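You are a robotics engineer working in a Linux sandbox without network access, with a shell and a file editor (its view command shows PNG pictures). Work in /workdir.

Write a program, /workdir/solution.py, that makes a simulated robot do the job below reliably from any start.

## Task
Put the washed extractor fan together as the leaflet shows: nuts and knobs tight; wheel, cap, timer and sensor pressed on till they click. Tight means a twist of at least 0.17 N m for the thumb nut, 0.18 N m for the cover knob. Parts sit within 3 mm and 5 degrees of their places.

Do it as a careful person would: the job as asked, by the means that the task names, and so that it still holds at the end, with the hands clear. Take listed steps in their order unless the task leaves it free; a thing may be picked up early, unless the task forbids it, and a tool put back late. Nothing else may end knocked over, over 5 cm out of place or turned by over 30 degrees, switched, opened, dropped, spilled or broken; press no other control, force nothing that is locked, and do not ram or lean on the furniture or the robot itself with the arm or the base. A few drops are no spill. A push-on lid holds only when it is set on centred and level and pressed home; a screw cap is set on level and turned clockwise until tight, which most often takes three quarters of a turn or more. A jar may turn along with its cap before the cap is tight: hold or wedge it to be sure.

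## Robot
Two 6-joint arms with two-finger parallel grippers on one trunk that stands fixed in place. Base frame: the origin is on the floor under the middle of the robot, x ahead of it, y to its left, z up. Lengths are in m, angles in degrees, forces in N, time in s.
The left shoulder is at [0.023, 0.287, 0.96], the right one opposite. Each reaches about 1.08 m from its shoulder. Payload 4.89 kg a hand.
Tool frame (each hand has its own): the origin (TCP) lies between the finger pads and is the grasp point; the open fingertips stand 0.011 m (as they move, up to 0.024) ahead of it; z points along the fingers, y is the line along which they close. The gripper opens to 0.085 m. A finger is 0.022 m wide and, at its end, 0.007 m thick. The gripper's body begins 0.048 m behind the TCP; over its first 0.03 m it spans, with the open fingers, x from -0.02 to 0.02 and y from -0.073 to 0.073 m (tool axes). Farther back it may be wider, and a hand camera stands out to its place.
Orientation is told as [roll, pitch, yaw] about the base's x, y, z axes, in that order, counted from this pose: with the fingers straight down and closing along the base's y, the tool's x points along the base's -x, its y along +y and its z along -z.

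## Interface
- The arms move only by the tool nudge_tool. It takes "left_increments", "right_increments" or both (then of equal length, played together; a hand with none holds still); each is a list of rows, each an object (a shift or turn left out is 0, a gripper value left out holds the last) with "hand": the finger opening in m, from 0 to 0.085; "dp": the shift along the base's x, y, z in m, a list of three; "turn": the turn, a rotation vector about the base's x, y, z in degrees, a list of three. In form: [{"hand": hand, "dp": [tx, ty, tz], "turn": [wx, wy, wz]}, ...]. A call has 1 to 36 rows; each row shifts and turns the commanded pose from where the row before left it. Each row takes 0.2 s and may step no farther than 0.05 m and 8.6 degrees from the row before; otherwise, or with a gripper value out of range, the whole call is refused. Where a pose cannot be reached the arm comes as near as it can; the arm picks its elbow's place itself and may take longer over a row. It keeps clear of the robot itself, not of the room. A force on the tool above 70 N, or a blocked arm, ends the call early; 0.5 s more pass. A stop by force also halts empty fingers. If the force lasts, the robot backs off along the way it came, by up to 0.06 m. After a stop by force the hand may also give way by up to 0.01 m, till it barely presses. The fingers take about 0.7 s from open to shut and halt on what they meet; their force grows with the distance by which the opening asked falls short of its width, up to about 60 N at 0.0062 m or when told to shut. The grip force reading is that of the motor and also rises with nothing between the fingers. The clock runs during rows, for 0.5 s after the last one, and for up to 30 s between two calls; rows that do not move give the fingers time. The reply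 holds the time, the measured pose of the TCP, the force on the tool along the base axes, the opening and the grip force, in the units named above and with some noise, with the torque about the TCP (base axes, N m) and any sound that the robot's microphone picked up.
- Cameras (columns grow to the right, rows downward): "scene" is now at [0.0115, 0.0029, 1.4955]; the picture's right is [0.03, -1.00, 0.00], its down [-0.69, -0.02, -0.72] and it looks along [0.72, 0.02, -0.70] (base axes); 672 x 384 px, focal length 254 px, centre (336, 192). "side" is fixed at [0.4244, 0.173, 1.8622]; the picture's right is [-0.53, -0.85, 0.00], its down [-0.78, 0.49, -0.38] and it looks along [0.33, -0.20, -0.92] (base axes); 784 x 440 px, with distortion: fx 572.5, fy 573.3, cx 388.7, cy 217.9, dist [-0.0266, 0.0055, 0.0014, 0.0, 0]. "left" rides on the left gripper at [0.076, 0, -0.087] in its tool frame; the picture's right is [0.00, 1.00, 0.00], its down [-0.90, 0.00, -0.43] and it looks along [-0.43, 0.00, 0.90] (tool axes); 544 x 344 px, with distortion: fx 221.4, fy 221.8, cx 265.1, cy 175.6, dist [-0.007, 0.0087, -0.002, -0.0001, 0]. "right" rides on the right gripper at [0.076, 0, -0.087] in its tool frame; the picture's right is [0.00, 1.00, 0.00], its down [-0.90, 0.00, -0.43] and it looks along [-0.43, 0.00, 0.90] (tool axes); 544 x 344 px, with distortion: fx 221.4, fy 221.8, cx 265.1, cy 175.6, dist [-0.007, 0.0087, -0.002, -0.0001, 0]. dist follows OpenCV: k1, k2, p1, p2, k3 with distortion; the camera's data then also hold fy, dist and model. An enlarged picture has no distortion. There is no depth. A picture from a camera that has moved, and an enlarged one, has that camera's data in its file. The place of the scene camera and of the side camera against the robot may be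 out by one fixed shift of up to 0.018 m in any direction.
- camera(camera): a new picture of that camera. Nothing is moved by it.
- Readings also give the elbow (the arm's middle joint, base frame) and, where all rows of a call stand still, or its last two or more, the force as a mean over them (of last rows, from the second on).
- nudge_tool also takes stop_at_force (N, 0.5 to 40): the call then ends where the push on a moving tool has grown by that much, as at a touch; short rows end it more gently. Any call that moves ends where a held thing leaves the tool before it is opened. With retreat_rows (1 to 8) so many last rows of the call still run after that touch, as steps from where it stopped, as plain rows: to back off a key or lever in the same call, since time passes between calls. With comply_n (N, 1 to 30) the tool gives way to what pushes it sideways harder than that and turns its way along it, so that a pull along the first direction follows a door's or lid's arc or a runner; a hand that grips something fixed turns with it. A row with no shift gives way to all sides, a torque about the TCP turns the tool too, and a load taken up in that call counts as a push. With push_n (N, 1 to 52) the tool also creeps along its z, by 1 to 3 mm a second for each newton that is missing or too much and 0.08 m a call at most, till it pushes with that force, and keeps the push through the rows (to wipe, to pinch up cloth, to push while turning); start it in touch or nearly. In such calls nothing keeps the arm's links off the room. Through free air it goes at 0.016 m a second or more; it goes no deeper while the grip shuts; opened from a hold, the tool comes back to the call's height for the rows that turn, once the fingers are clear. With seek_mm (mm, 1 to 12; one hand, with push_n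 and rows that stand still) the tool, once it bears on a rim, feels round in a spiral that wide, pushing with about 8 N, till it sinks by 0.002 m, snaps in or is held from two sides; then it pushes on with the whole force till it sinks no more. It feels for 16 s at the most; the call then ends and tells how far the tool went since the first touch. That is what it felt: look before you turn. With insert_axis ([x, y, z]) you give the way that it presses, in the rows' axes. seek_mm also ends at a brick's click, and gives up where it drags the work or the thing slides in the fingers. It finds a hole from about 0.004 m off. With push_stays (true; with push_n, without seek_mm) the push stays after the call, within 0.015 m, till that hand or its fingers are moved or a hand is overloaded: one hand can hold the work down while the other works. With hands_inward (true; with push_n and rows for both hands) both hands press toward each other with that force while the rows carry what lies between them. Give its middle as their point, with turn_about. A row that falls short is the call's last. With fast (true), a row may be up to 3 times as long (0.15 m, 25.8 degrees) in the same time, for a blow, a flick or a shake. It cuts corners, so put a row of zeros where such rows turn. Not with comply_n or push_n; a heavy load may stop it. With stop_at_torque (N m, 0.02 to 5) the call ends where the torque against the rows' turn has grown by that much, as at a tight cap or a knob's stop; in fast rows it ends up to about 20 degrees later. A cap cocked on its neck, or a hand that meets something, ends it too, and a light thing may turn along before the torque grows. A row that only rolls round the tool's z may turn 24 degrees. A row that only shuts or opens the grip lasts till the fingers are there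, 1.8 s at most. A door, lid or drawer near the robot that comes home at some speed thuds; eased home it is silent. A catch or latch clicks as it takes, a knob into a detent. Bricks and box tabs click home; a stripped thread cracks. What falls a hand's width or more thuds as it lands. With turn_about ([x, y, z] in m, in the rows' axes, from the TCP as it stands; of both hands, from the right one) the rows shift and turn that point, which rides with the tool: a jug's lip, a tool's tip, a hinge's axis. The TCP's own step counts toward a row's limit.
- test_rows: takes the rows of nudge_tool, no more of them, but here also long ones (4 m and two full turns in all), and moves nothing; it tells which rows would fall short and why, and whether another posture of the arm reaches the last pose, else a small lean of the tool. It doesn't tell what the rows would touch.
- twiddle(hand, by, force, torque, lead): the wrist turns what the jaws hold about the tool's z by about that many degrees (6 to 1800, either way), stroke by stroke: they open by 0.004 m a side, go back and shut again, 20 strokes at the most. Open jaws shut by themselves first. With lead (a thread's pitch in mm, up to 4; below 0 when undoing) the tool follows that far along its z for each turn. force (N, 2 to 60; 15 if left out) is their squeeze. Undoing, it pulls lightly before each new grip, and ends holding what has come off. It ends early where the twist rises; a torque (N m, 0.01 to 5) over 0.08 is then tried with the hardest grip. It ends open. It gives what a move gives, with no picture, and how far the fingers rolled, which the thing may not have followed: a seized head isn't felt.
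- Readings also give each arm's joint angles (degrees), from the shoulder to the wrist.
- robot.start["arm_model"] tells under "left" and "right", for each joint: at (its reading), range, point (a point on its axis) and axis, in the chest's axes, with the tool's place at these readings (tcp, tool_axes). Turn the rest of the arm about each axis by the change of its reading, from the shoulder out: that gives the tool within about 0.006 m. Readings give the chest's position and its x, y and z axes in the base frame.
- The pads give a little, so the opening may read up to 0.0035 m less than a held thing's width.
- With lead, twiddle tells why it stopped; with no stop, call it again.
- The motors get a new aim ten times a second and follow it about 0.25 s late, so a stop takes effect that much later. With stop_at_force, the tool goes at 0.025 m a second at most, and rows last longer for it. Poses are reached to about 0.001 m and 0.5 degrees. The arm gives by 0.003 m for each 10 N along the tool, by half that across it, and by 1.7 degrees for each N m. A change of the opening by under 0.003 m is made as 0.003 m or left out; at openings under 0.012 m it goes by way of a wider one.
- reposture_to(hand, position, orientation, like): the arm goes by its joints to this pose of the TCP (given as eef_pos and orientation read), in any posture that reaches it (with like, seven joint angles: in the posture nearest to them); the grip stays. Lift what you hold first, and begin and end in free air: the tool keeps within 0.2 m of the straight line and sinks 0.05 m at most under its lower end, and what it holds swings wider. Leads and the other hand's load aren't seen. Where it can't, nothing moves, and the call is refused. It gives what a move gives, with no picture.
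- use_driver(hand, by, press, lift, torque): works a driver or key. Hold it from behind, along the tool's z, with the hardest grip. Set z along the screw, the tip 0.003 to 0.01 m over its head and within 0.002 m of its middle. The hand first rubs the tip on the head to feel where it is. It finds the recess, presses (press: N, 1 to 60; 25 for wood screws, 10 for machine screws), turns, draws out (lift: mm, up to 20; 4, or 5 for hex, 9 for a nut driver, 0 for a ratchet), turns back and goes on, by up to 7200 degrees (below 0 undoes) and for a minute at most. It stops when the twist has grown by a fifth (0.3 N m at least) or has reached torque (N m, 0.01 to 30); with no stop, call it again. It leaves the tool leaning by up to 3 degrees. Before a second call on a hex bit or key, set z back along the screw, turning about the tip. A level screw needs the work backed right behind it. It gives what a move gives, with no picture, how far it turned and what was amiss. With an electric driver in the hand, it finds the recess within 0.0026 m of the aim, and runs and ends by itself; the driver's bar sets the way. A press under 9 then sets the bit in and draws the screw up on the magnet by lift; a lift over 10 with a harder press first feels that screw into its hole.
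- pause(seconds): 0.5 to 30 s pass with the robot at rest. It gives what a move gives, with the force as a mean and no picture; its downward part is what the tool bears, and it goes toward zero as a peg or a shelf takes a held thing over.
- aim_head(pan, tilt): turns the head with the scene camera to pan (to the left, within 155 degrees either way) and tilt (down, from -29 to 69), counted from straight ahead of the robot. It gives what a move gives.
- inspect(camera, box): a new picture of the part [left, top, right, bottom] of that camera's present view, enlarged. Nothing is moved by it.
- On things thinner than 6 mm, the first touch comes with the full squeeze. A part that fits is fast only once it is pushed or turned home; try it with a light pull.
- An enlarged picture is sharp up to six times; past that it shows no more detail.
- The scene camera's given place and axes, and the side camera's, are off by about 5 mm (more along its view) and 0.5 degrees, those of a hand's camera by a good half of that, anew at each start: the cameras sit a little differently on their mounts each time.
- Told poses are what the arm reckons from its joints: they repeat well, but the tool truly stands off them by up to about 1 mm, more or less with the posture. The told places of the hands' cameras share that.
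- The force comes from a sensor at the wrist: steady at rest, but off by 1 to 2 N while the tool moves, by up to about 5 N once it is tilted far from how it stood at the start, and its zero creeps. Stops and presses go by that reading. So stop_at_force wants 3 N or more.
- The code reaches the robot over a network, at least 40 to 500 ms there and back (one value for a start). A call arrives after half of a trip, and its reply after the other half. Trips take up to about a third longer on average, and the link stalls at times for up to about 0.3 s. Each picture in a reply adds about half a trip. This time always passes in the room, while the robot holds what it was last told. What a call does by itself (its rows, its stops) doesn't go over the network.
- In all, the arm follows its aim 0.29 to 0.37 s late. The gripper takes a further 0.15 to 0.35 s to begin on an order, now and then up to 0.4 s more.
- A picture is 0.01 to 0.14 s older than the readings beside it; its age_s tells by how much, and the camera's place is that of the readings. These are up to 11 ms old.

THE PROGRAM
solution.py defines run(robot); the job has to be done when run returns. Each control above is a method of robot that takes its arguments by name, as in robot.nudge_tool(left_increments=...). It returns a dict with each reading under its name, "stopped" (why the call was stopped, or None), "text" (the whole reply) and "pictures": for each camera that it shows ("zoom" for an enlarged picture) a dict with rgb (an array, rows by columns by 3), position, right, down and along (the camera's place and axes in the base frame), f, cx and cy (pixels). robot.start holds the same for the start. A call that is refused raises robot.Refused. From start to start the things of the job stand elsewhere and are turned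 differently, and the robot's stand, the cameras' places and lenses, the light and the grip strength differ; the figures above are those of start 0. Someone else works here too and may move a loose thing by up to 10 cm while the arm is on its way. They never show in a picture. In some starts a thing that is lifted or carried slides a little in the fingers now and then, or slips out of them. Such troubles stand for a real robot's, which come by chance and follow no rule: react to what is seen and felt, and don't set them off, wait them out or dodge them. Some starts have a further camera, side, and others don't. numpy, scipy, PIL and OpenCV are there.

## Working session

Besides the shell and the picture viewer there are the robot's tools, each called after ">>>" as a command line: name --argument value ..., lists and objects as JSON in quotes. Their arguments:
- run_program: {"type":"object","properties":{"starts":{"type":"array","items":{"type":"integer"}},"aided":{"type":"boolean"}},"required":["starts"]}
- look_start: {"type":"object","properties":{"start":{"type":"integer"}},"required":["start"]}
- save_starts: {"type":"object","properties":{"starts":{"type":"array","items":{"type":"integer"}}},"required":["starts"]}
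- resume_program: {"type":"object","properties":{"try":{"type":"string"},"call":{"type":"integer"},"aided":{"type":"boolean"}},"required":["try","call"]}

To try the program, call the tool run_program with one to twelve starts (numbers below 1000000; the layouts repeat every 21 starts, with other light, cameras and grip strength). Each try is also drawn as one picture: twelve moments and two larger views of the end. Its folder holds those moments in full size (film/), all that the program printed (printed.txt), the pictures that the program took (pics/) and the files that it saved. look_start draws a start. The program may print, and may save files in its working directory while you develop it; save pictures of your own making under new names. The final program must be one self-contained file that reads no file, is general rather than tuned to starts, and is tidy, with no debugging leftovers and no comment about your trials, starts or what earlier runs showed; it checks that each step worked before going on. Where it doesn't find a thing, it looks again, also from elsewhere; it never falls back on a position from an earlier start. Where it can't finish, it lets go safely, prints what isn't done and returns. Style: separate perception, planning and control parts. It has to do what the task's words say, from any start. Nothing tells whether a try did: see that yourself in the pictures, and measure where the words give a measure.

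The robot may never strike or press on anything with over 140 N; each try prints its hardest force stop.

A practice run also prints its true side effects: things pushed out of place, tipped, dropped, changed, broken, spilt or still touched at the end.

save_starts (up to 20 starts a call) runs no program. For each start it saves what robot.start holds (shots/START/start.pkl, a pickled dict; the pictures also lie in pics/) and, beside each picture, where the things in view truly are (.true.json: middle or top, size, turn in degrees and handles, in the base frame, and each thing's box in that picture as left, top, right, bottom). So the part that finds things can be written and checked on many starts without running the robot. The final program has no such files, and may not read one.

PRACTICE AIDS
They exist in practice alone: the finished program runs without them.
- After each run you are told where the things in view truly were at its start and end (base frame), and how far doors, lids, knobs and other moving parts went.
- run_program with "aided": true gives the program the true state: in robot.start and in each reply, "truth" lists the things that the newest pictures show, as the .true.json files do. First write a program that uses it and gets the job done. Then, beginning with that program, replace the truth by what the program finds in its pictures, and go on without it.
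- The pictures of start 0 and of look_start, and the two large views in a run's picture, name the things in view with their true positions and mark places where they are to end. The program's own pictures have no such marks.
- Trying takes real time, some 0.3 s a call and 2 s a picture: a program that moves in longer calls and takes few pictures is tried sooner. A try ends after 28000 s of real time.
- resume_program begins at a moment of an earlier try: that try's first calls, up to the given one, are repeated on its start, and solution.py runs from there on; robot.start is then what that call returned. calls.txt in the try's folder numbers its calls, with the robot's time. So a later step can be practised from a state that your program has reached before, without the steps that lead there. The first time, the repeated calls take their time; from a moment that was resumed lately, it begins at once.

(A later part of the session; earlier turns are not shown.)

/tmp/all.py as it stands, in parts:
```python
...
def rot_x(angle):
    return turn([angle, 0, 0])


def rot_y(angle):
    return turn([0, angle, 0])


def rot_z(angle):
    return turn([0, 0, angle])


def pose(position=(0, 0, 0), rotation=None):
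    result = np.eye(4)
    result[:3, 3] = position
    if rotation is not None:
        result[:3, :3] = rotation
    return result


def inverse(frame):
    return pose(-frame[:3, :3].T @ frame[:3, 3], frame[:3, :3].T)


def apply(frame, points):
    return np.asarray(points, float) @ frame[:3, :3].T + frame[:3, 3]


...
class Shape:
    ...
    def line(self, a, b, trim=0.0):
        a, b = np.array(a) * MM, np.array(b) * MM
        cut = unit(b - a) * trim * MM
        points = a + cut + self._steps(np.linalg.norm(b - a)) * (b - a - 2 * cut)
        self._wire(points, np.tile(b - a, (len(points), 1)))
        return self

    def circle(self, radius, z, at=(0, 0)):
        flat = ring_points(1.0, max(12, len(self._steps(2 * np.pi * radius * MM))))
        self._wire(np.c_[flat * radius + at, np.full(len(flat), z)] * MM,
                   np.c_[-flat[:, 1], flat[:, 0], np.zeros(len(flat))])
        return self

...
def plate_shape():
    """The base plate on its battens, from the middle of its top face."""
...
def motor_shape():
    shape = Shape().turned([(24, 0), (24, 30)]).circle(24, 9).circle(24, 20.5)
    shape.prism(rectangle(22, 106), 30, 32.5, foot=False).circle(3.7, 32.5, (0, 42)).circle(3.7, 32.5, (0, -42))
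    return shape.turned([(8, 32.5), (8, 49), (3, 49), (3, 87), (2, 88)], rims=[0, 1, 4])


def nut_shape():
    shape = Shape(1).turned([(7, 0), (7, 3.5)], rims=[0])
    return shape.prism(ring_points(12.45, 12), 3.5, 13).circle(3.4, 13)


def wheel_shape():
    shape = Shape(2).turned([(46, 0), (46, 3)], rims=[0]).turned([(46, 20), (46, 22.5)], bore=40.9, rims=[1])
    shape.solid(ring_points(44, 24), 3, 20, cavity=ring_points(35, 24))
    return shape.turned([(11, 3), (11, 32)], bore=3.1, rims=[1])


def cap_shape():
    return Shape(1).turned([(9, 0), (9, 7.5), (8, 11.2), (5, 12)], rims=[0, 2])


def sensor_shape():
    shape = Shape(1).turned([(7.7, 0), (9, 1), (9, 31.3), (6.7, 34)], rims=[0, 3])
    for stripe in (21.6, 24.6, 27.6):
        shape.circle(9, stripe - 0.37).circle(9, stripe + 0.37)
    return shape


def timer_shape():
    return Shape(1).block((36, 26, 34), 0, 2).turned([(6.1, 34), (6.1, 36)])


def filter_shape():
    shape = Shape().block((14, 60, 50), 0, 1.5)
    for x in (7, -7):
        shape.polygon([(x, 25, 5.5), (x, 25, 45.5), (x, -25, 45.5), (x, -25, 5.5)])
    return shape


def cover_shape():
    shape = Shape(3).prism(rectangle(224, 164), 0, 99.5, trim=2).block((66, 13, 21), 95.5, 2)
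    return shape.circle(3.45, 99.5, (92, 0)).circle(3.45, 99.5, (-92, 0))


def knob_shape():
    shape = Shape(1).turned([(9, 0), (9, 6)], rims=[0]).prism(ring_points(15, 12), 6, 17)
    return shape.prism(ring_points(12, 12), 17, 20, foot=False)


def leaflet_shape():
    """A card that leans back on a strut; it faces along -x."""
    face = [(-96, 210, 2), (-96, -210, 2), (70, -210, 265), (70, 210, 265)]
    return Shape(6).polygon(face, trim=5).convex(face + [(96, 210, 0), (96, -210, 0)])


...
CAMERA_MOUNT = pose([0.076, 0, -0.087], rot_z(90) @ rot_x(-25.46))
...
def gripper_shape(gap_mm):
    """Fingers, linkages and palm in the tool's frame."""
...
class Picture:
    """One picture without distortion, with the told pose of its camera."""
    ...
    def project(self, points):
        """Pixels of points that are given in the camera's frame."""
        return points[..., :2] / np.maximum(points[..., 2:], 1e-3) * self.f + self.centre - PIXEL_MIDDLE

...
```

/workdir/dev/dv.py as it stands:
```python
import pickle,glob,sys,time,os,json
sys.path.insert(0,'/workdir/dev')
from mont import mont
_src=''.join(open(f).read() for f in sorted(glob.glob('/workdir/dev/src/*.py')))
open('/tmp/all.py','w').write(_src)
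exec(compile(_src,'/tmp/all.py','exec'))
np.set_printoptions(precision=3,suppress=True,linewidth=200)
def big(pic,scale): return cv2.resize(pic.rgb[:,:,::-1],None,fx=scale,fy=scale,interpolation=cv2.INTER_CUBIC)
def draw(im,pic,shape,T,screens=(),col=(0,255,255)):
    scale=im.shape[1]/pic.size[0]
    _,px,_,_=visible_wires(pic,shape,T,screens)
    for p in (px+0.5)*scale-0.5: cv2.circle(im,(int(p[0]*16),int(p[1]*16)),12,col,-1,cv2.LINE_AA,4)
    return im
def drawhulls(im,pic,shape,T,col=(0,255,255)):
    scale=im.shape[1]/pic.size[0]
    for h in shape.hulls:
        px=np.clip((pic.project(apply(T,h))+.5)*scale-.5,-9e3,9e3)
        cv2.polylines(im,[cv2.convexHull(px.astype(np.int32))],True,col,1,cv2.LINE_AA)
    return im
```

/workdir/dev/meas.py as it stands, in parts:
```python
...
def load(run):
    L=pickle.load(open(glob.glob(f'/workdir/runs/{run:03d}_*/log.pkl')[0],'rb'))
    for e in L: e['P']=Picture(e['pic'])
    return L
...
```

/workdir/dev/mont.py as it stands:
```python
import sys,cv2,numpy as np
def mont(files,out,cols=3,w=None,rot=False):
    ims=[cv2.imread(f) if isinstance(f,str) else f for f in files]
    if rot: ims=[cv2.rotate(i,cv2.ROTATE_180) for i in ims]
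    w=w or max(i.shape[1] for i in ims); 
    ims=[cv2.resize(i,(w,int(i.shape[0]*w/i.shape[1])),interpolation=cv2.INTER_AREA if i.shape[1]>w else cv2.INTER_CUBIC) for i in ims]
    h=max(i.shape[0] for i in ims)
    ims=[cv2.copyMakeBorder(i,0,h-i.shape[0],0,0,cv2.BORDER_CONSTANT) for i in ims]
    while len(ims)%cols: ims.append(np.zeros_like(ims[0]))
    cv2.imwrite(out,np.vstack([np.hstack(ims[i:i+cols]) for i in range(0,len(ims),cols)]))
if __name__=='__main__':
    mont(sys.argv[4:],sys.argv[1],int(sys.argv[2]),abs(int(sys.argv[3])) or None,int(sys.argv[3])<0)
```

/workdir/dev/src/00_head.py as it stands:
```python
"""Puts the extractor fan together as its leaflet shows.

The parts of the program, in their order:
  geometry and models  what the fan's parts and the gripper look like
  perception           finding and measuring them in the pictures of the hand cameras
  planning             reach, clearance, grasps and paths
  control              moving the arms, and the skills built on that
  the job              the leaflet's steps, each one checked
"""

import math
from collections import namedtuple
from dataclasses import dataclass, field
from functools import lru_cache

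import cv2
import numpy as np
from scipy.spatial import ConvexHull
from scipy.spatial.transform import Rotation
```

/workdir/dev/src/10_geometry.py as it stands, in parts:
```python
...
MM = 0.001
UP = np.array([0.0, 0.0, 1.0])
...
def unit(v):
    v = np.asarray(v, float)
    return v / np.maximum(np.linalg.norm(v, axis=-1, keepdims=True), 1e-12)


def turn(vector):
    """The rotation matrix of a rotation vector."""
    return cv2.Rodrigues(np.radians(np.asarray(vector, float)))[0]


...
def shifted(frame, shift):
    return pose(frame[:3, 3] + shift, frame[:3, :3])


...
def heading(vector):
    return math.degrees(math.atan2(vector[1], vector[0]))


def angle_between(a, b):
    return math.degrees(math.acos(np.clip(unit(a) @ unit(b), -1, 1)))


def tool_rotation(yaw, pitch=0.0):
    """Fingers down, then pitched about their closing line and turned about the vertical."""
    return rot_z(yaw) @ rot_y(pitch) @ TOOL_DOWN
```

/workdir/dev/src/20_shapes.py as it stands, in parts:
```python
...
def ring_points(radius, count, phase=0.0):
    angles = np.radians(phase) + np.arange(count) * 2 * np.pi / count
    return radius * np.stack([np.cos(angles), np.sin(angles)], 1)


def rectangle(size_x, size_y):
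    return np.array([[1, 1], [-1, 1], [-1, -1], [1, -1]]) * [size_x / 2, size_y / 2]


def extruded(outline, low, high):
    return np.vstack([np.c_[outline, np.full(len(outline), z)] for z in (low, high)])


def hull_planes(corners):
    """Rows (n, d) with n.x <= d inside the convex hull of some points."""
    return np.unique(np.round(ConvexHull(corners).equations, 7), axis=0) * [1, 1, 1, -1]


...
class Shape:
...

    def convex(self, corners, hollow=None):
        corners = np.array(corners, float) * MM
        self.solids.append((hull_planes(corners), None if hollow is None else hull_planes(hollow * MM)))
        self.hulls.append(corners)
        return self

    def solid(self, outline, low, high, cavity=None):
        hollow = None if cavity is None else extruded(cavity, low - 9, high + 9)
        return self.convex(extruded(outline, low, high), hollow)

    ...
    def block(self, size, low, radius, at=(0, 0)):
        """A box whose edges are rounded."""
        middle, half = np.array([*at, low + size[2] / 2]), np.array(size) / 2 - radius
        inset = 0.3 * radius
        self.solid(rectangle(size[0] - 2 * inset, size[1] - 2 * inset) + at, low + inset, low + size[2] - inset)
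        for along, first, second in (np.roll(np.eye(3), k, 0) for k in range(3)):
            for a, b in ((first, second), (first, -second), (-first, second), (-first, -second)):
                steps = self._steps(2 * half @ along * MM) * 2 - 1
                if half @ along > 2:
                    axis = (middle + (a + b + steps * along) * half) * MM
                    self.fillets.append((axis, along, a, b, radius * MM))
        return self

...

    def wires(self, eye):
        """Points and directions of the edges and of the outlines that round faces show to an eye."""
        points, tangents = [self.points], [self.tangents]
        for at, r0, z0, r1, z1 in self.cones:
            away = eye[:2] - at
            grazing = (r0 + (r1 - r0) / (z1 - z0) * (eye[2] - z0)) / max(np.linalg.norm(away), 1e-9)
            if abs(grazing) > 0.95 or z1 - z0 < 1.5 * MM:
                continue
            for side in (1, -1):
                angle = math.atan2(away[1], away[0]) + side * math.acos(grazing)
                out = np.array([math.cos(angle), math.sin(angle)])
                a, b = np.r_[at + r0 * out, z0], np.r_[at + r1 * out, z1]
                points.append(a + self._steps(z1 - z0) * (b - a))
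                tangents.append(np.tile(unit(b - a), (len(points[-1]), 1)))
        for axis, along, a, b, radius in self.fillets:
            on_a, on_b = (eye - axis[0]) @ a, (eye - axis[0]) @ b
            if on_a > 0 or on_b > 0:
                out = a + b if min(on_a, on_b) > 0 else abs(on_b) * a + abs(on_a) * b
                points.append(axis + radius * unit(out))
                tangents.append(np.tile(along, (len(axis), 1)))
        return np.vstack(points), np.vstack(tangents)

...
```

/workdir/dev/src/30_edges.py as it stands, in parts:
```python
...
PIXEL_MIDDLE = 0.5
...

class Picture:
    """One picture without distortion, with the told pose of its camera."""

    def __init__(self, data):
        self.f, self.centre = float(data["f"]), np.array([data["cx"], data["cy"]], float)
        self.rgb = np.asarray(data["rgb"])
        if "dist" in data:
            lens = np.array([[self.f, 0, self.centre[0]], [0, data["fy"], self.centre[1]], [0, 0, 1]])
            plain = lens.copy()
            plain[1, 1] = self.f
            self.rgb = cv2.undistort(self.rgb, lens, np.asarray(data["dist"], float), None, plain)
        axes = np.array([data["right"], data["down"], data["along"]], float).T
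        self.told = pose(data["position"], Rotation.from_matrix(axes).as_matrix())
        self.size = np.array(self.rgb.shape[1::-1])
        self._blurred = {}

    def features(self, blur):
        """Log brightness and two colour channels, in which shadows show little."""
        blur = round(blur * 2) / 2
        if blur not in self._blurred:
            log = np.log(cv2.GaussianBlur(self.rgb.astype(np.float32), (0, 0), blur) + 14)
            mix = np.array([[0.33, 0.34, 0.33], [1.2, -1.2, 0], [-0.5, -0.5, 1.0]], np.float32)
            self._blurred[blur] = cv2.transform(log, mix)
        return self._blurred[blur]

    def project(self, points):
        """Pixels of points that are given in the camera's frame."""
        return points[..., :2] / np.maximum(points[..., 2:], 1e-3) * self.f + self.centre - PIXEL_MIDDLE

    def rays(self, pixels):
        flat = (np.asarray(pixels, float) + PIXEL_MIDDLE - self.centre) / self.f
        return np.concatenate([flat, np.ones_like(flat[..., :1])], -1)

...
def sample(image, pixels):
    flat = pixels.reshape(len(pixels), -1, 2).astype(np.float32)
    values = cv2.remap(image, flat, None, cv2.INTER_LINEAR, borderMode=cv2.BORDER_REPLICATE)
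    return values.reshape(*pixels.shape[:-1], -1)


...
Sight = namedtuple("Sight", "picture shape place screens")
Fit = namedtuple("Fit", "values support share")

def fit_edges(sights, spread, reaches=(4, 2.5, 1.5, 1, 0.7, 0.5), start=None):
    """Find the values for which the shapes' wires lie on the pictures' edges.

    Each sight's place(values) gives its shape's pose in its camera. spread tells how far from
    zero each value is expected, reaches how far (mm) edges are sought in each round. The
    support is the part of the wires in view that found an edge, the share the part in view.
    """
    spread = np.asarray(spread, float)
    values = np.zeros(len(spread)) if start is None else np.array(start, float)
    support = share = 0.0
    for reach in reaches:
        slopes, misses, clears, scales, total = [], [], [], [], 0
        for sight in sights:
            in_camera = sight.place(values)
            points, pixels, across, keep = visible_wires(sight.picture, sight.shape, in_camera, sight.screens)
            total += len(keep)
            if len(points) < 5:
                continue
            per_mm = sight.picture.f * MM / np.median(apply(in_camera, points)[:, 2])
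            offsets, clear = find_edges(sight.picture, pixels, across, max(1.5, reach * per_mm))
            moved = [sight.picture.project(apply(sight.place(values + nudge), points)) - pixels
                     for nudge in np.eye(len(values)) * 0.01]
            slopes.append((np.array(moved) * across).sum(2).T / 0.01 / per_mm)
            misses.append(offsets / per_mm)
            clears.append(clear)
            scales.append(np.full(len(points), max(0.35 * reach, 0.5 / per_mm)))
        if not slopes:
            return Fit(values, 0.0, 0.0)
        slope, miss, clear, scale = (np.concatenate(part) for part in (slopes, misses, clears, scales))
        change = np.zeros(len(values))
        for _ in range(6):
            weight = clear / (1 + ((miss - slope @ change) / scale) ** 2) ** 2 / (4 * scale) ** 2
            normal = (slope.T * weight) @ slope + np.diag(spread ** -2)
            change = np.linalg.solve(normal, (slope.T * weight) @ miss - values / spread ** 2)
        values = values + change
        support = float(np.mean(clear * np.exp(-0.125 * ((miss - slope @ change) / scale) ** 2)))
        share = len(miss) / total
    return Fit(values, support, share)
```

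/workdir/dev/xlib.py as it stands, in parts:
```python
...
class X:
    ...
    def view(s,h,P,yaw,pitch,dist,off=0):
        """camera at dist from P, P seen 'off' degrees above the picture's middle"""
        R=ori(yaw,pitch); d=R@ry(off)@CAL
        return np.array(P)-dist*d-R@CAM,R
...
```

View /tmp/a.jpg

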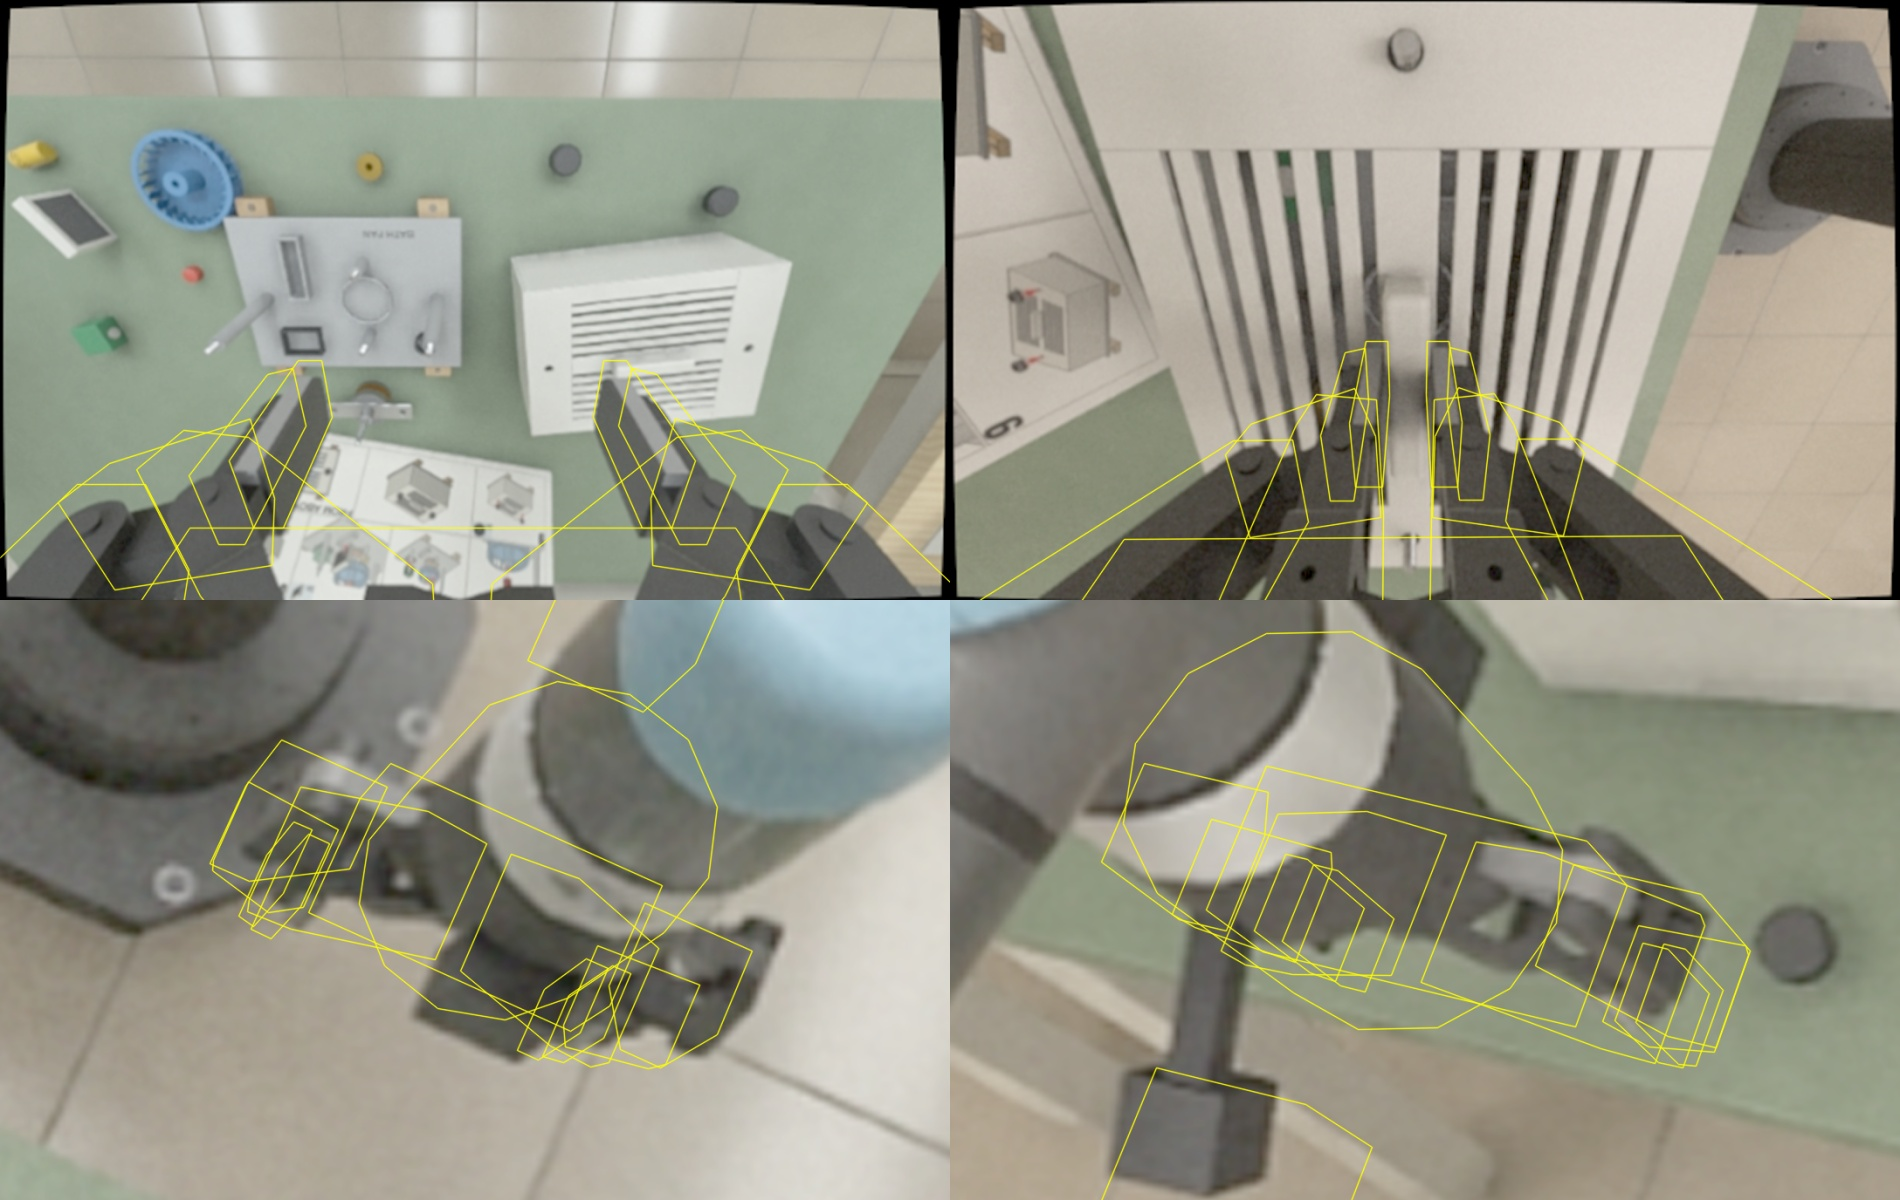

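```bash
cd /workdir/dev; cat >> dv.py <<'E'
NAMES={'fan motor':'motor','thumb nut':'nut','shaft cap':'cap','filter cassette':'filter','humidity sensor':'sensor','blower wheel':'wheel','timer module':'timer','cover knob':'knob','fan cover':'cover','leaflet':'leaflet'}
def truepose(t):
    n=NAMES[t['name']]; c=np.array(t['centre']); h=t['size'][2]/2
    if n=='timer' and t['tilt']>80: return pose(c,rot_z(t['yaw'])@rot_x(90))@pose([0,0,-.017])
    if n=='sensor' and t['tilt']>80: return pose(c,rot_z(t['yaw'])@rot_y(90))@pose([0,0,-.017])
    return pose([c[0],c[1],0.74 if abs(c[2]-h-0.74)<0.0012 else c[2]-h],rot_z(t['yaw']+(90 if n=='leaflet' else 0)))
def survey_log(k): return pickle.load(open(f'/workdir/runs/014_start{k}/log.pkl','rb'))
def alltruth(L):
    return list({(t['name'],tuple(t['centre'])):t for e in L for t in e['truth']}.values())
E
cat > /tmp/t.py <<'E'
exec(open('/workdir/dev/dv.py').read())
SH={n:globals()[n+'_shape']() for n in NAMES.values()}
def sil(P,shape,T):
    m=np.zeros(P.size[::-1],np.uint8)
    for h in shape.hulls:
        q=apply(T,h)
        if q[:,2].min()>0.01: cv2.fillConvexPoly(m,cv2.convexHull(np.clip(P.project(q),-9e3,9e3).astype(np.int32)),1)
    return m
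def feat(rgb):
    l=np.log(cv2.GaussianBlur(rgb.astype(np.float32),(0,0),1.0)+8); return np.dstack([l[...,0]-l[...,1],l[...,2]-l[...,1],l.mean(2)])
D={}
rng=np.random.default_rng(0)
for k in range(1,13):
    L=survey_log(k); TT=alltruth(L)
    for i,e in enumerate(L):
        P=Picture(e['pic']); F=feat(P.rgb); C=inverse(P.told)
        if 'box' not in e:
            g=F[(F[...,0]<-0.03)&(F[...,1]<-0.08)&(F[...,1]>-0.7)&(F[...,0]>-.6)&(F[...,2]>3.6)]
            ref=np.median(g,0)
            if i in (0,1): print(k,e['hand'],ref.round(2),end='; ')
            if i<8: 
                D.setdefault('table',[]).append(g[rng.integers(len(g),size=300)]-ref)
                if i<4: D.setdefault('floor',[]).append(F[8:35,20:-20].reshape(-1,3)[rng.integers(27*500,size=100)]-ref)
                if i in (1,2): D.setdefault('finger',[]).append(F[300:330,30:170].reshape(-1,3)[rng.integers(30*140,size=100)]-ref)
            continue
        t=min([t for t in TT if t['name']==e['tag']],key=lambda t:np.linalg.norm(P.project(apply(C,t['centre']))-P.size/2))
        n=NAMES[t['name']]; m=sil(P,SH[n],C@truepose(t)); r=int(min(P.f*0.0045/0.25,25)); m=cv2.erode(m,np.ones((2*r+1,2*r+1),np.uint8))>0
        if m.sum()>50: D.setdefault(n,[]).append(F[m][rng.integers(m.sum(),size=300)]-ref)
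print()
im=np.full((900,1900,3),255,np.uint8)
cols=dict(table=(0,120,0),floor=(160,200,255),finger=(255,0,255),motor=(128,128,128),nut=(0,100,160),cap=(0,0,255),filter=(200,200,0),sensor=(0,220,255),wheel=(255,0,0),timer=(0,255,0),knob=(0,0,0),cover=(180,105,255))
for n,c in cols.items():
    v=np.vstack(D[n]); print(n,np.percentile(v,[5,50,95],axis=0).T.round(2).tolist())
    for p in v[rng.integers(len(v),size=2500)]:
        cv2.circle(im,(int(400+p[0]*280),int(450-p[1]*280)),1,c,-1); cv2.circle(im,(int(1350+p[0]*280),int(450-p[2]*280)),1,c,-1)
for a in np.arange(-1.5,1.6,.5):
    for x0 in (400,1350): cv2.line(im,(int(x0+a*280),0),(int(x0+a*280),900),(200,200,200),1)
    cv2.line(im,(0,int(450-a*280)),(1900,int(450-a*280)),(200,200,200),1)
cv2.imwrite('/tmp/a.jpg',im)
E
python3 /tmp/t.py
```

```text
1 left [-0.07 -0.3   4.42]; 1 right [-0.04 -0.32  4.4 ]; 2 left [-0.18 -0.22  4.47]; 2 right [-0.11 -0.29  4.37]; 3 left [-0.11 -0.25  4.52]; 3 right [-0.15 -0.22  4.61]; 4 left [-0.08 -0.34  4.58]; 4 right [-0.08 -0.35  4.43]; 5 left [-0.12 -0.27  4.23]; 5 right [-0.12 -0.26  4.35]; 6 left [-0.17 -0.22  4.62]; 6 right [-0.15 -0.25  4.34]; 7 left [-0.08 -0.28  4.42]; 7 right [-0.09 -0.3   4.44]; 8 left [-0.27 -0.17  4.49]; 8 right [-0.13 -0.29  4.29]; 9 left [-0.05 -0.31  4.45]; 9 right [-0.04 -0.3   4.46]; 10 left [-0.05 -0.33  4.7 ]; 10 right [-0.05 -0.32  4.61]; 11 left [-0.14 -0.22  4.68]; 11 right [-0.11 -0.24  4.62]; 12 left [-0.14 -0.28  4.53]; 12 right [-0.11 -0.29  4.46]; 
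table [[-0.01, -0.0, 0.02], [-0.03, -0.0, 0.04], [-0.27, -0.0, 0.16]]
floor [[0.15, 0.21, 0.24], [0.06, 0.1, 0.21], [0.13, 0.33, 0.8]]
finger [[0.05, 0.16, 0.18], [0.03, 0.18, 0.21], [-1.71, -0.89, 0.17]]
motor [[0.04, 0.14, 0.16], [0.02, 0.17, 0.24], [-0.42, 0.09, 0.32]]
nut [[0.11, 0.4, 0.44], [-0.98, -0.87, 0.01], [-1.54, -0.49, -0.23]]
cap [[0.84, 1.1, 1.19], [0.03, 0.09, 0.18], [-0.18, -0.05, 0.22]]
filter [[0.13, 0.14, 0.15], [0.18, 0.19, 0.2], [0.66, 0.81, 0.91]]
sensor [[0.29, 0.35, 0.38], [-1.1, -0.74, -0.24], [-0.24, 0.27, 0.5]]
wheel [[-0.52, -0.36, -0.28], [0.57, 0.6, 0.66], [-0.67, -0.23, 0.13]]
timer [[-0.58, -0.54, -0.48], [-0.2, -0.18, -0.15], [-0.24, -0.14, 0.03]]
knob [[0.1, 0.12, 0.14], [0.21, 0.23, 0.25], [-0.64, -0.49, -0.36]]
cover [[0.06, 0.14, 0.15], [0.04, 0.19, 0.2], [-0.83, 0.76, 0.93]]
```

View /tmp/a.jpg

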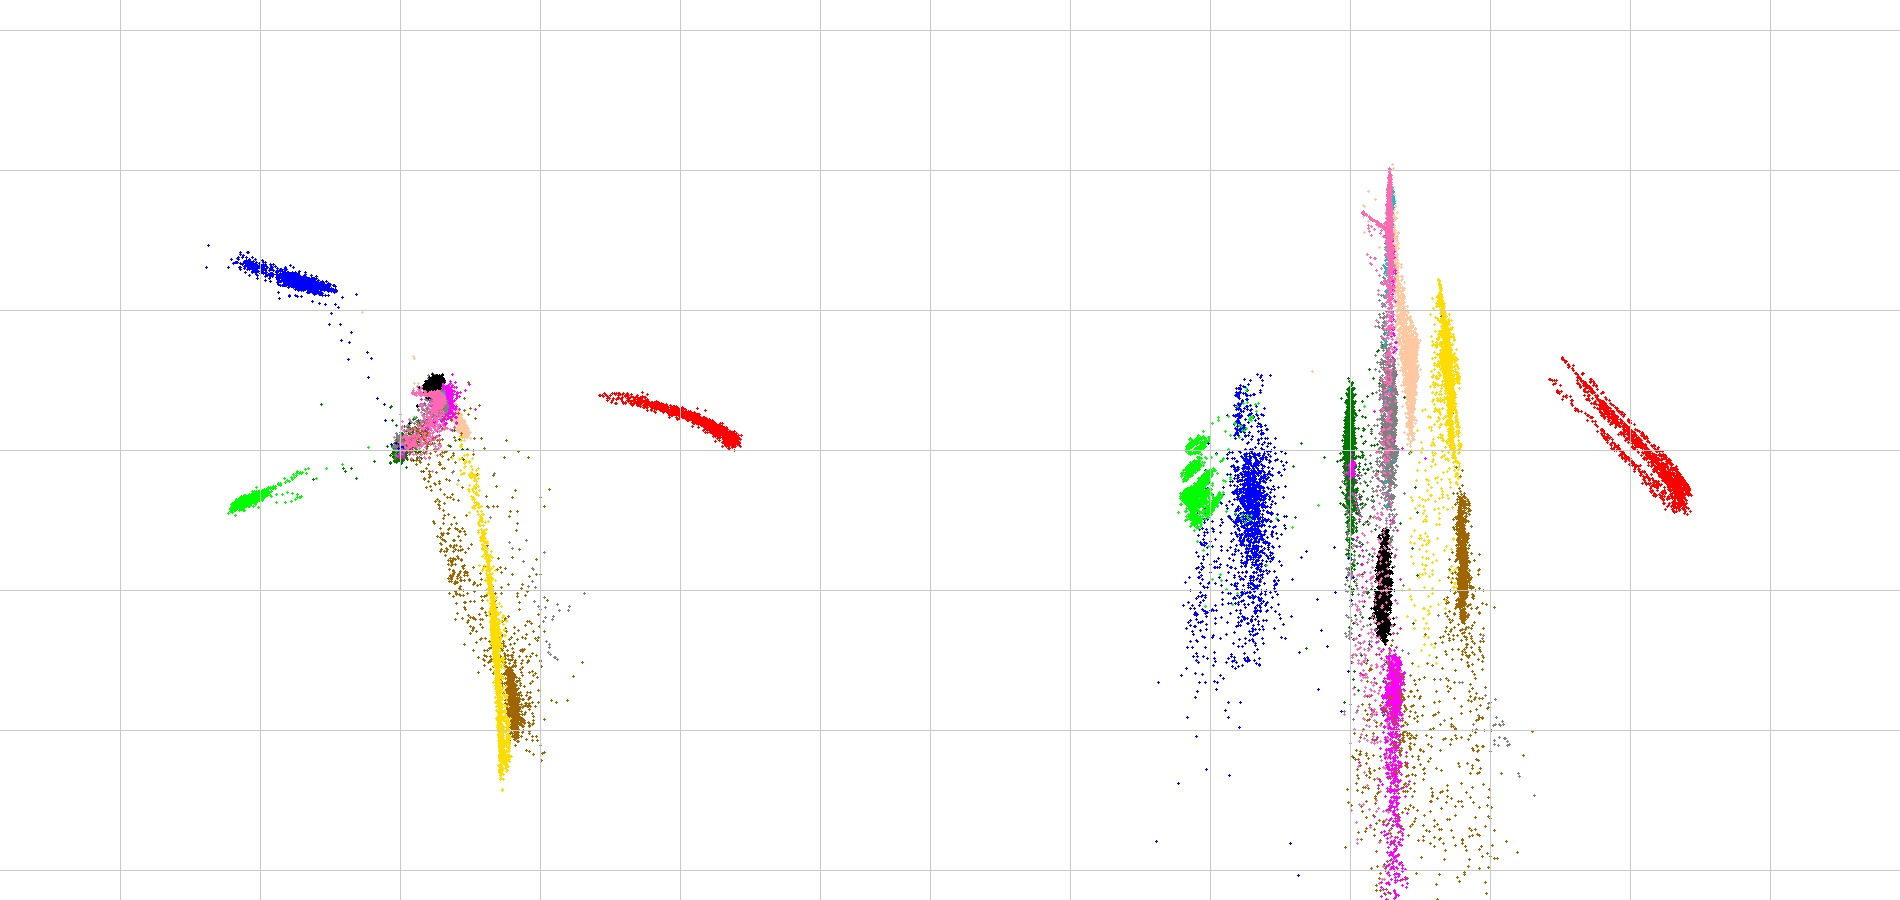

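```bash
cd /workdir/dev; python3 - <<'E'
s=open('src/20_shapes.py').read()
s=s.replace('''    def convex(self, corners, hollow=None):
        corners = np.array(corners, float) * MM
        self.solids.append((hull_planes(corners), None if hollow is None else hull_planes(hollow * MM)))
        self.hulls.append(corners)
''','''    def convex(self, corners, hollow=None, inset=0.0):
        corners = np.array(corners, float) * MM
        outer = hull_planes(corners) - [0, 0, 0, inset * MM]
        self.solids.append((outer, None if hollow is None else hull_planes(hollow * MM)))
        self.hulls.append(corners)
''')
s=s.replace('''        inset = 0.3 * radius
        self.solid(rectangle(size[0] - 2 * inset, size[1] - 2 * inset) + at, low + inset, low + size[2] - inset)
''','''        self.convex(extruded(rectangle(*size[:2]) + at, low, low + size[2]), inset=0.3 * radius)
''')
s=s.replace('''    def wires(self, eye):''','''    @cached_property
    def corners(self):
        return np.vstack(self.hulls)

    @cached_property
    def middle(self):
        return (self.corners.min(0) + self.corners.max(0)) / 2

    @cached_property
    def radius(self):
        return float(np.linalg.norm(self.corners - self.middle, axis=1).max())

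    def wires(self, eye):''')
open('src/20_shapes.py','w').write(s)
s=open('src/00_head.py').read().replace('import lru_cache','import cached_property, lru_cache'); open('src/00_head.py','w').write(s)
s=open('src/10_geometry.py').read()
s=s.replace('''def tool_rotation(''','''def swing(a, b):
    """The least rotation that takes one direction to another."""
    axis = np.cross(a, b)
    return turn(unit(axis if np.linalg.norm(axis) > 1e-9 else np.roll(a, 1)) * angle_between(a, b))


def turned_about(frame, point, rotation):
    return pose(point + rotation @ (frame[:3, 3] - point), rotation @ frame[:3, :3])


def tool_rotation(''')
open('src/10_geometry.py','w').write(s)
s=open('src/30_edges.py').read()
a=s.index('class Picture:'); b=s.index('    def features(')
s=s[:a]+'''class Picture:
    """One picture of a hand camera, without distortion, with the hand's state when it was taken."""

    def __init__(self, data, tool_position, gap, mount):
        self.f, self.centre = float(data["f"]), np.array([data["cx"], data["cy"]], float)
        self.rgb = np.asarray(data["rgb"])
        self.size = np.array(self.rgb.shape[1::-1])
        if "dist" in data:
            lens = np.array([[self.f, 0, self.centre[0]], [0, data["fy"], self.centre[1]], [0, 0, 1]])
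            plain = lens.copy()
            plain[1, 1] = self.f
            source, _ = cv2.initUndistortRectifyMap(lens, np.asarray(data["dist"], float), None, plain,
                                                    self.rgb.shape[1::-1], cv2.CV_32FC2)
            self.rgb = sample(self.rgb, source)
        axes = Rotation.from_matrix(np.array([data["right"], data["down"], data["along"]]).T).as_matrix()
        self.tool = pose(tool_position, axes @ CAMERA_MOUNT[:3, :3].T)
        self.gripper = gripper_shape(round(gap / MM))
        self.mount = mount
        self._blurred = {}

    @property
    def camera(self):
        return self.tool @ self.mount

'''+s[b:]
s=s.replace('Fit = namedtuple("Fit", "values support share")','Fit = namedtuple("Fit", "values support share evidence")')
s=s.replace('''    support is the part of the wires in view that found an edge, the share the part in view.
''','''    support is the part of the wires in view that found an edge, the share the part in view;
    the evidence counts the wires that found an edge against those that found none.
''')
s=s.replace('''    support = share = 0.0
    for reach''','''    for reach''').replace("return Fit(values, 0.0, 0.0)","return Fit(values, 0.0, 0.0, 0.0)")
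s=s.replace('''        support = float(np.mean(clear * np.exp(-0.125 * ((miss - slope @ change) / scale) ** 2)))
        share = len(miss) / total
    return Fit(values, support, share)''','''    support = float(np.mean(clear * np.exp(-0.125 * ((miss - slope @ change) / scale) ** 2)))
    return Fit(values, support, len(miss) / total, (support - 0.4) * len(miss))''')
open('src/30_edges.py','w').write(s)
E
cat > src/24_kinds.py <<'E'


# ======================================================================================
# The kinds of things on the table
# ======================================================================================

Grip = namedtuple("Grip", "width at across lowest")
Grip.__doc__ = "Pads this far apart meet round the point at, closing along across, no lower than lowest."


@dataclass(eq=False)
class Kind:
    """period is the turn after which a thing looks the same (0 if round). lies lists its own
    directions that point down as it is laid out, tumbles those that may do so after a fall."""

    name: str
    shape: Shape
    paints: tuple
    period: float
    grips: list = field(default_factory=list)
    lies: tuple = ((0, 0, -1),)
    tumbles: tuple = ()

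    def resting(self, down, yaw, spot):
        """The pose of such a thing with its middle above a spot on a level surface."""
        rotation = rot_z(yaw) @ swing(down, -UP)
        position = spot - rotation @ self.shape.middle
        position[2] = spot[2] - (self.shape.corners @ rotation[2]).min()
        return pose(position, rotation)

    def yaws(self, down, step):
        period = self.period if abs(down[2]) == 1 else 360
        return np.arange(0, max(period, 1), step)


def grips_round(width, height, lowest, step=15, first=0):
    return [grip(width, height, (*across, 0), lowest) for across in ring_points(1, 360 // step, first)[:180 // step]]


def grip(width, height, across, lowest):
    return Grip(width * MM, UP * height * MM, unit(across), lowest * MM)


X, Y, Z = (1, 0, 0), (0, 1, 0), (0, 0, 1)
ON_A_FLAT = (math.cos(math.pi / 12), math.sin(math.pi / 12), 0)
ANYWHERE = -99

PLATE = Kind("base plate", plate_shape(), ("grey", "dark", "brown"), 360)
LEAFLET = Kind("leaflet", leaflet_shape(), ("grey", "dark", "blue", "red", "amber", "green", "brown"), 360)
MOTOR = Kind("motor", motor_shape(), ("grey", "dark", "amber", "brown"), 180, grips_round(16, 43, 35))
NUT = Kind("thumb nut", nut_shape(), ("amber",), 30, grips_round(24, 8.5, 3.5, 30, 15), tumbles=(Z, ON_A_FLAT))
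WHEEL = Kind("wheel", wheel_shape(), ("blue",), 0, grips_round(22, 24, 14))
CAP = Kind("cap", cap_shape(), ("red",), 0, grips_round(18, 5, 1.5), tumbles=(Z, X))
SENSOR = Kind("sensor", sensor_shape(), ("amber",), 0, grips_round(18, 24, 17) + [grip(34, 17, Z, ANYWHERE)],
              lies=(X, (0, 0, -1)), tumbles=(Z,))
TIMER = Kind("timer", timer_shape(), ("green",), 180,
             [grip(26, 24, Y, 17), grip(36, 24, X, 17), grip(36, 18, Z, ANYWHERE)],
             lies=(Y, (0, 0, -1)), tumbles=(X, Z))
FILTER = Kind("filter", filter_shape(), ("grey", "dark"), 180, [grip(14, 40, X, 30), grip(60, 40, Y, 30)],
              tumbles=(X, Y))
COVER = Kind("cover", cover_shape(), ("grey", "dark"), 180, [grip(13, 110, Y, 102)])
KNOB = Kind("knob", knob_shape(), ("dark",), 30, grips_round(29.3, 12, 5, 30, 15), tumbles=(Z, ON_A_FLAT))

INVENTORY = (PLATE, COVER, LEAFLET, WHEEL, TIMER, CAP, SENSOR, NUT, NUT, FILTER, MOTOR, KNOB, KNOB)


@dataclass(eq=False)
class Thing:
    """One thing and what is known of it; its pose is None while it has not been found."""

    kind: Kind
    pose: np.ndarray = None
    fixed: bool = False
    fallen: bool = False

    @property
    def middle(self):
        return apply(self.pose, self.kind.shape.middle)

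    @property
    def rests(self):
        return self.kind.lies + (self.kind.tumbles if self.fallen else ())
E
cat > src/35_finding.py <<'E'


# ======================================================================================
# Perception: finding things by their paint and outline
# ======================================================================================

# log(red / green) and log(blue / green), counted from the table's green
PAINTS = {"table": (0, 0), "grey": (0.13, 0.19), "brown": (0.26, 0.02), "amber": (0.33, -0.62),
          "red": (0.8, 0.1), "blue": (-0.3, 0.5), "green": (-0.45, -0.16)}
DARK = -0.2

Guess = namedtuple("Guess", "score pose")


def outline_mask(size, polygons):
    mask = np.zeros((size[1], size[0]), np.uint8)
    for polygon in polygons:
        corners = cv2.convexHull(np.clip(polygon * 8, -1e6, 1e6).round().astype(np.int32))
        cv2.fillConvexPoly(mask, corners, 1, cv2.LINE_8, 3)
    return mask


def grown(mask, by):
    return cv2.dilate(mask, cv2.getStructuringElement(cv2.MORPH_ELLIPSE, (2 * by + 1, 2 * by + 1)))


def log_colours(picture):
    log = np.log(cv2.GaussianBlur(picture.rgb.astype(np.float32), (0, 0), 0.8) + 8)
    return np.dstack([log[..., 0] - log[..., 1], log[..., 2] - log[..., 1], log.mean(2)])


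def table_colour(picture):
    """The log colour of the table in a picture, or None where too little of it shows."""
    colours = log_colours(picture).reshape(-1, 3)
    green = colours[np.abs(colours[:, 0] + colours[:, 1] + 0.42) < 0.17]
    return np.median(green, 0) if len(green) > 0.08 * len(colours) else None


class PaintMap:
    """The paint of each pixel of a picture, and which pixels known things account for."""

    def __init__(self, picture, table):
        self.picture = picture
        colours = log_colours(picture) - table
        nearest = np.argmin([np.hypot(colours[..., 0] - r, colours[..., 1] - b) for r, b in PAINTS.values()], 0)
        self.paints = {name: nearest == index for index, name in enumerate(PAINTS)}
        self.paints["dark"] = self.paints["grey"] & (colours[..., 2] < DARK)
        self.paints["grey"] &= ~self.paints["dark"]
        self.covered = np.zeros(nearest.shape, bool)
        self.cover(picture.gripper, picture.tool, ("grey", "dark", "brown"), 0.005)

    def painted(self, paints):
        return np.any([self.paints[name] for name in paints], 0)

    def cover(self, shape, where, paints, margin=0.004):
        picture = self.picture
        in_camera = inverse(picture.camera) @ where
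        hulls = [apply(in_camera, hull) for hull in shape.hulls]
        mask = outline_mask(picture.size, [picture.project(hull) for hull in hulls if hull[:, 2].max() > 0.02])
        distance = max(np.linalg.norm(apply(in_camera, shape.middle)), 0.1)
        self.covered |= grown(mask, 1 + int(margin * picture.f / distance)).astype(bool) & self.painted(paints)

    def layers(self, kind):
        """Per pixel: has the kind's paint, tells against an outline there, can be judged."""
        own = self.painted(kind.paints) & ~self.covered
        against = np.where(own, 1, 0.5 * ~(self.paints["table"] | self.covered))
        return np.dstack([own, against, ~self.covered]).astype(np.float32)


class Search:
    """Slides the outlines of one kind of thing over a picture, flattened onto a level plane."""

    BAND = 4

    def __init__(self, paint_map, kind, floor):
        self.picture, self.kind, self.floor = paint_map.picture, kind, floor
        self.eye = self.picture.camera[:3, 3]
        self.level = floor + min(kind.shape.middle[2] - kind.shape.corners[:, 2].min(), 0.03)
        self.cell = max(kind.shape.radius / 30, 0.7 * MM)
        self.layers = paint_map.layers(kind)

    def flattened(self, centre, half, cell):
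        """The layers over a square of so many cells each way from a point."""
        cells = np.array([[cell, 0, centre[0] - half * cell], [0, cell, centre[1] - half * cell],
                          [0, 0, self.level], [0, 0, 1]])
        lens = np.c_[np.eye(3, 2) * self.picture.f, np.r_[self.picture.centre - PIXEL_MIDDLE, 1]]
        return cv2.warpPerspective(self.layers, lens @ inverse(self.picture.camera)[:3] @ cells,
                                   (2 * half + 1,) * 2, flags=cv2.INTER_LINEAR | cv2.WARP_INVERSE_MAP)

    def cast(self, points):
        """Where points show on the plane."""
        drop = np.maximum(self.eye[2] - points[:, 2:], 0.25 * (self.eye[2] - self.level))
        return self.eye[:2] + (points[:, :2] - self.eye[:2]) * (self.eye[2] - self.level) / drop

    def blobs(self, centre, span, most):
        """The middles of the likeliest patches of the kind's paint and size."""
        cell = max(self.kind.shape.radius / 6, 0.002)
        half, size = int(span / cell) + 1, int(self.kind.shape.radius / cell) | 1
        own = self.flattened(centre, half, cell)[..., 0]
        merit = cv2.GaussianBlur(own, (0, 0), size / 3) - 0.7 * cv2.GaussianBlur(own, (0, 0), size)
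        rows, columns = np.nonzero((merit == cv2.dilate(merit, np.ones((size, size)))) & (merit > 0.15))
        order = np.argsort(-merit[rows, columns])[:most]
        return centre[:2] + (np.c_[columns, rows][order] - half) * cell

    def slide(self, where, span):
        """The best shift of a pose, by up to span, and how well its outline then matches."""
        middle = apply(where, self.kind.shape.middle)
        polygons = [(self.cast(apply(where, hull)) - middle[:2]) / self.cell for hull in self.kind.shape.hulls]
        corners = np.vstack(polygons)
        centre = np.round((corners.min(0) + corners.max(0)) / 2)
        half, play = int(np.abs(corners - centre).max()) + self.BAND + 2, int(span / self.cell)
        inside = outline_mask((2 * half + 1,) * 2, [polygon - centre + half for polygon in polygons])
        band = grown(inside, self.BAND + 1) - grown(inside, 1)
        own, against, seen = cv2.split(self.flattened(middle[:2] + centre * self.cell, half + play, self.cell))

        def share(layer, mask):
            return cv2.matchTemplate(layer, mask.astype(np.float32) / mask.sum(), cv2.TM_CCORR)

        filled = share(own, inside) / np.maximum(share(seen, inside), 0.7)
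        scores = filled * (1 - (share(against, band) + 0.02) / (share(seen, band) + 0.02))
        _, score, _, at = cv2.minMaxLoc(scores)
        return Guess(score, shifted(where, np.r_[(np.array(at) - play) * self.cell, 0]))

    def poses_at(self, spot, rests, step=15):
        """The poses that match best near a spot, one for each way that the thing may lie."""
        kind, guesses = self.kind, []
        for down in rests:
            tries = [self.slide(kind.resting(down, yaw, np.r_[spot[:2], self.floor]), 0.6 * kind.shape.radius)
                     for yaw in kind.yaws(down, step)]
            scores = np.array([guess.score for guess in tries])
            peaks = (scores >= np.roll(scores, 1)) & (scores >= np.roll(scores, -1)) & (scores > 0.75 * scores.max())
            guesses += [self.slide(guess.pose, 0.2 * kind.shape.radius) for guess, peak in zip(tries, peaks) if peak]
        return sorted(guesses, key=lambda guess: -guess.score)

    def find(self, centre, span, rests, most=4):
        """For each likely patch within span of a point its poses, the best patch first."""
        patches = [self.poses_at(spot, rests) for spot in self.blobs(centre, span, most)]
        return sorted(filter(None, patches), key=lambda guesses: -guesses[0].score)
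E
cat >> dv.py <<'E'
KINDS={'motor':MOTOR,'nut':NUT,'cap':CAP,'filter':FILTER,'sensor':SENSOR,'wheel':WHEEL,'timer':TIMER,'knob':KNOB,'cover':COVER,'leaflet':LEAFLET}
def mkpic(e,gap=0.085,mount=None): return Picture(e['pic'],e['pos'],e.get('gap',gap),CAMERA_MOUNT if mount is None else mount)
PCOL={'table':(0,90,0),'grey':(200,200,200),'dark':(60,60,60),'brown':(60,100,150),'amber':(0,200,255),'red':(0,0,255),'blue':(255,0,0),'green':(0,255,0)}
def paintim(M):
    im=np.zeros(M.covered.shape+(3,),np.uint8)
    for n,c in PCOL.items(): im[M.paints[n]]=c
    im[M.covered]=(120,0,120); return im
E
cat > /tmp/t.py <<'E'
exec(open('/workdir/dev/dv.py').read())
out=[]
for k in (5,6,8,9):
    L=survey_log(k)
    for i in (1,2,5):
        P=mkpic(L[i]); M=PaintMap(P,table_colour(P)); out.append(paintim(M))
mont(out,'/tmp/a.jpg',3,600)
for k in (5,8):
  L=survey_log(k); print(k,[(t['name'],t['centre'][:2],t['yaw']) for t in alltruth(L) if t['name'] in('leaflet','fan cover')])
  for kind in (PLATE,COVER,LEAFLET):
    for i in range(8):
        P=mkpic(L[i]); M=PaintMap(P,table_colour(P)); t0=time.time()
        r=Search(M,kind,0.74).find(np.array([0.85,0]),0.6,kind.lies)
        print(kind.name,i,[(round(g[0].score,2),g[0].pose[:2,3].round(3).tolist(),round(heading(g[0].pose[:,0]))) for g in r[:2]],round(time.time()-t0,2))
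E
python3 /tmp/t.py
```

```text
5 [('fan cover', [0.844, 0.222], -4.0), ('leaflet', [1.156, -0.129], -104.0)]Traceback (most recent call last):
  File "/tmp/t.py", line 13, in <module>
    r=Search(M,kind,0.74).find(np.array([0.85,0]),0.6,kind.lies)
  File "/tmp/all.py", line 743, in find
    patches = [self.poses_at(spot, rests) for spot in self.blobs(centre, span, most)]
               ~~~~~~~~~~~~~^^^^^^^^^^^^^
  File "/tmp/all.py", line 734, in poses_at
    tries = [self.slide(kind.resting(down, yaw, np.r_[spot[:2], self.floor]), 0.6 * kind.shape.radius)
             ~~~~~~~~~~^^^^^^^^^^^^^^^^^^^^^^^^^^^^^^^^^^^^^^^^^^^^^^^^^^^^^^^^^^^^^^^^^^^^^^^^^^^^^^^
  File "/tmp/all.py", line 725, in slide
    filled = share(own, inside) / np.maximum(share(seen, inside), 0.7)
             ~~~~~^^^^^^^^^^^^^
  File "/tmp/all.py", line 723, in share
    return cv2.matchTemplate(layer, mask.astype(np.float32) / mask.sum(), cv2.TM_CCORR)
           ~~~~~~~~~~~~~~~~~^^^^^^^^^^^^^^^^^^^^^^^^^^^^^^^^^^^^^^^^^^^^^^^^^^^^^^^^^^^
cv2.error: OpenCV(4.12.0) /io/opencv/modules/imgproc/src/templmatch.cpp:1168: error: (-215:Assertion failed) (depth == CV_8U || depth == CV_32F) && type == _templ.type() && _img.dims() <= 2 in function 'matchTemplate'
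```

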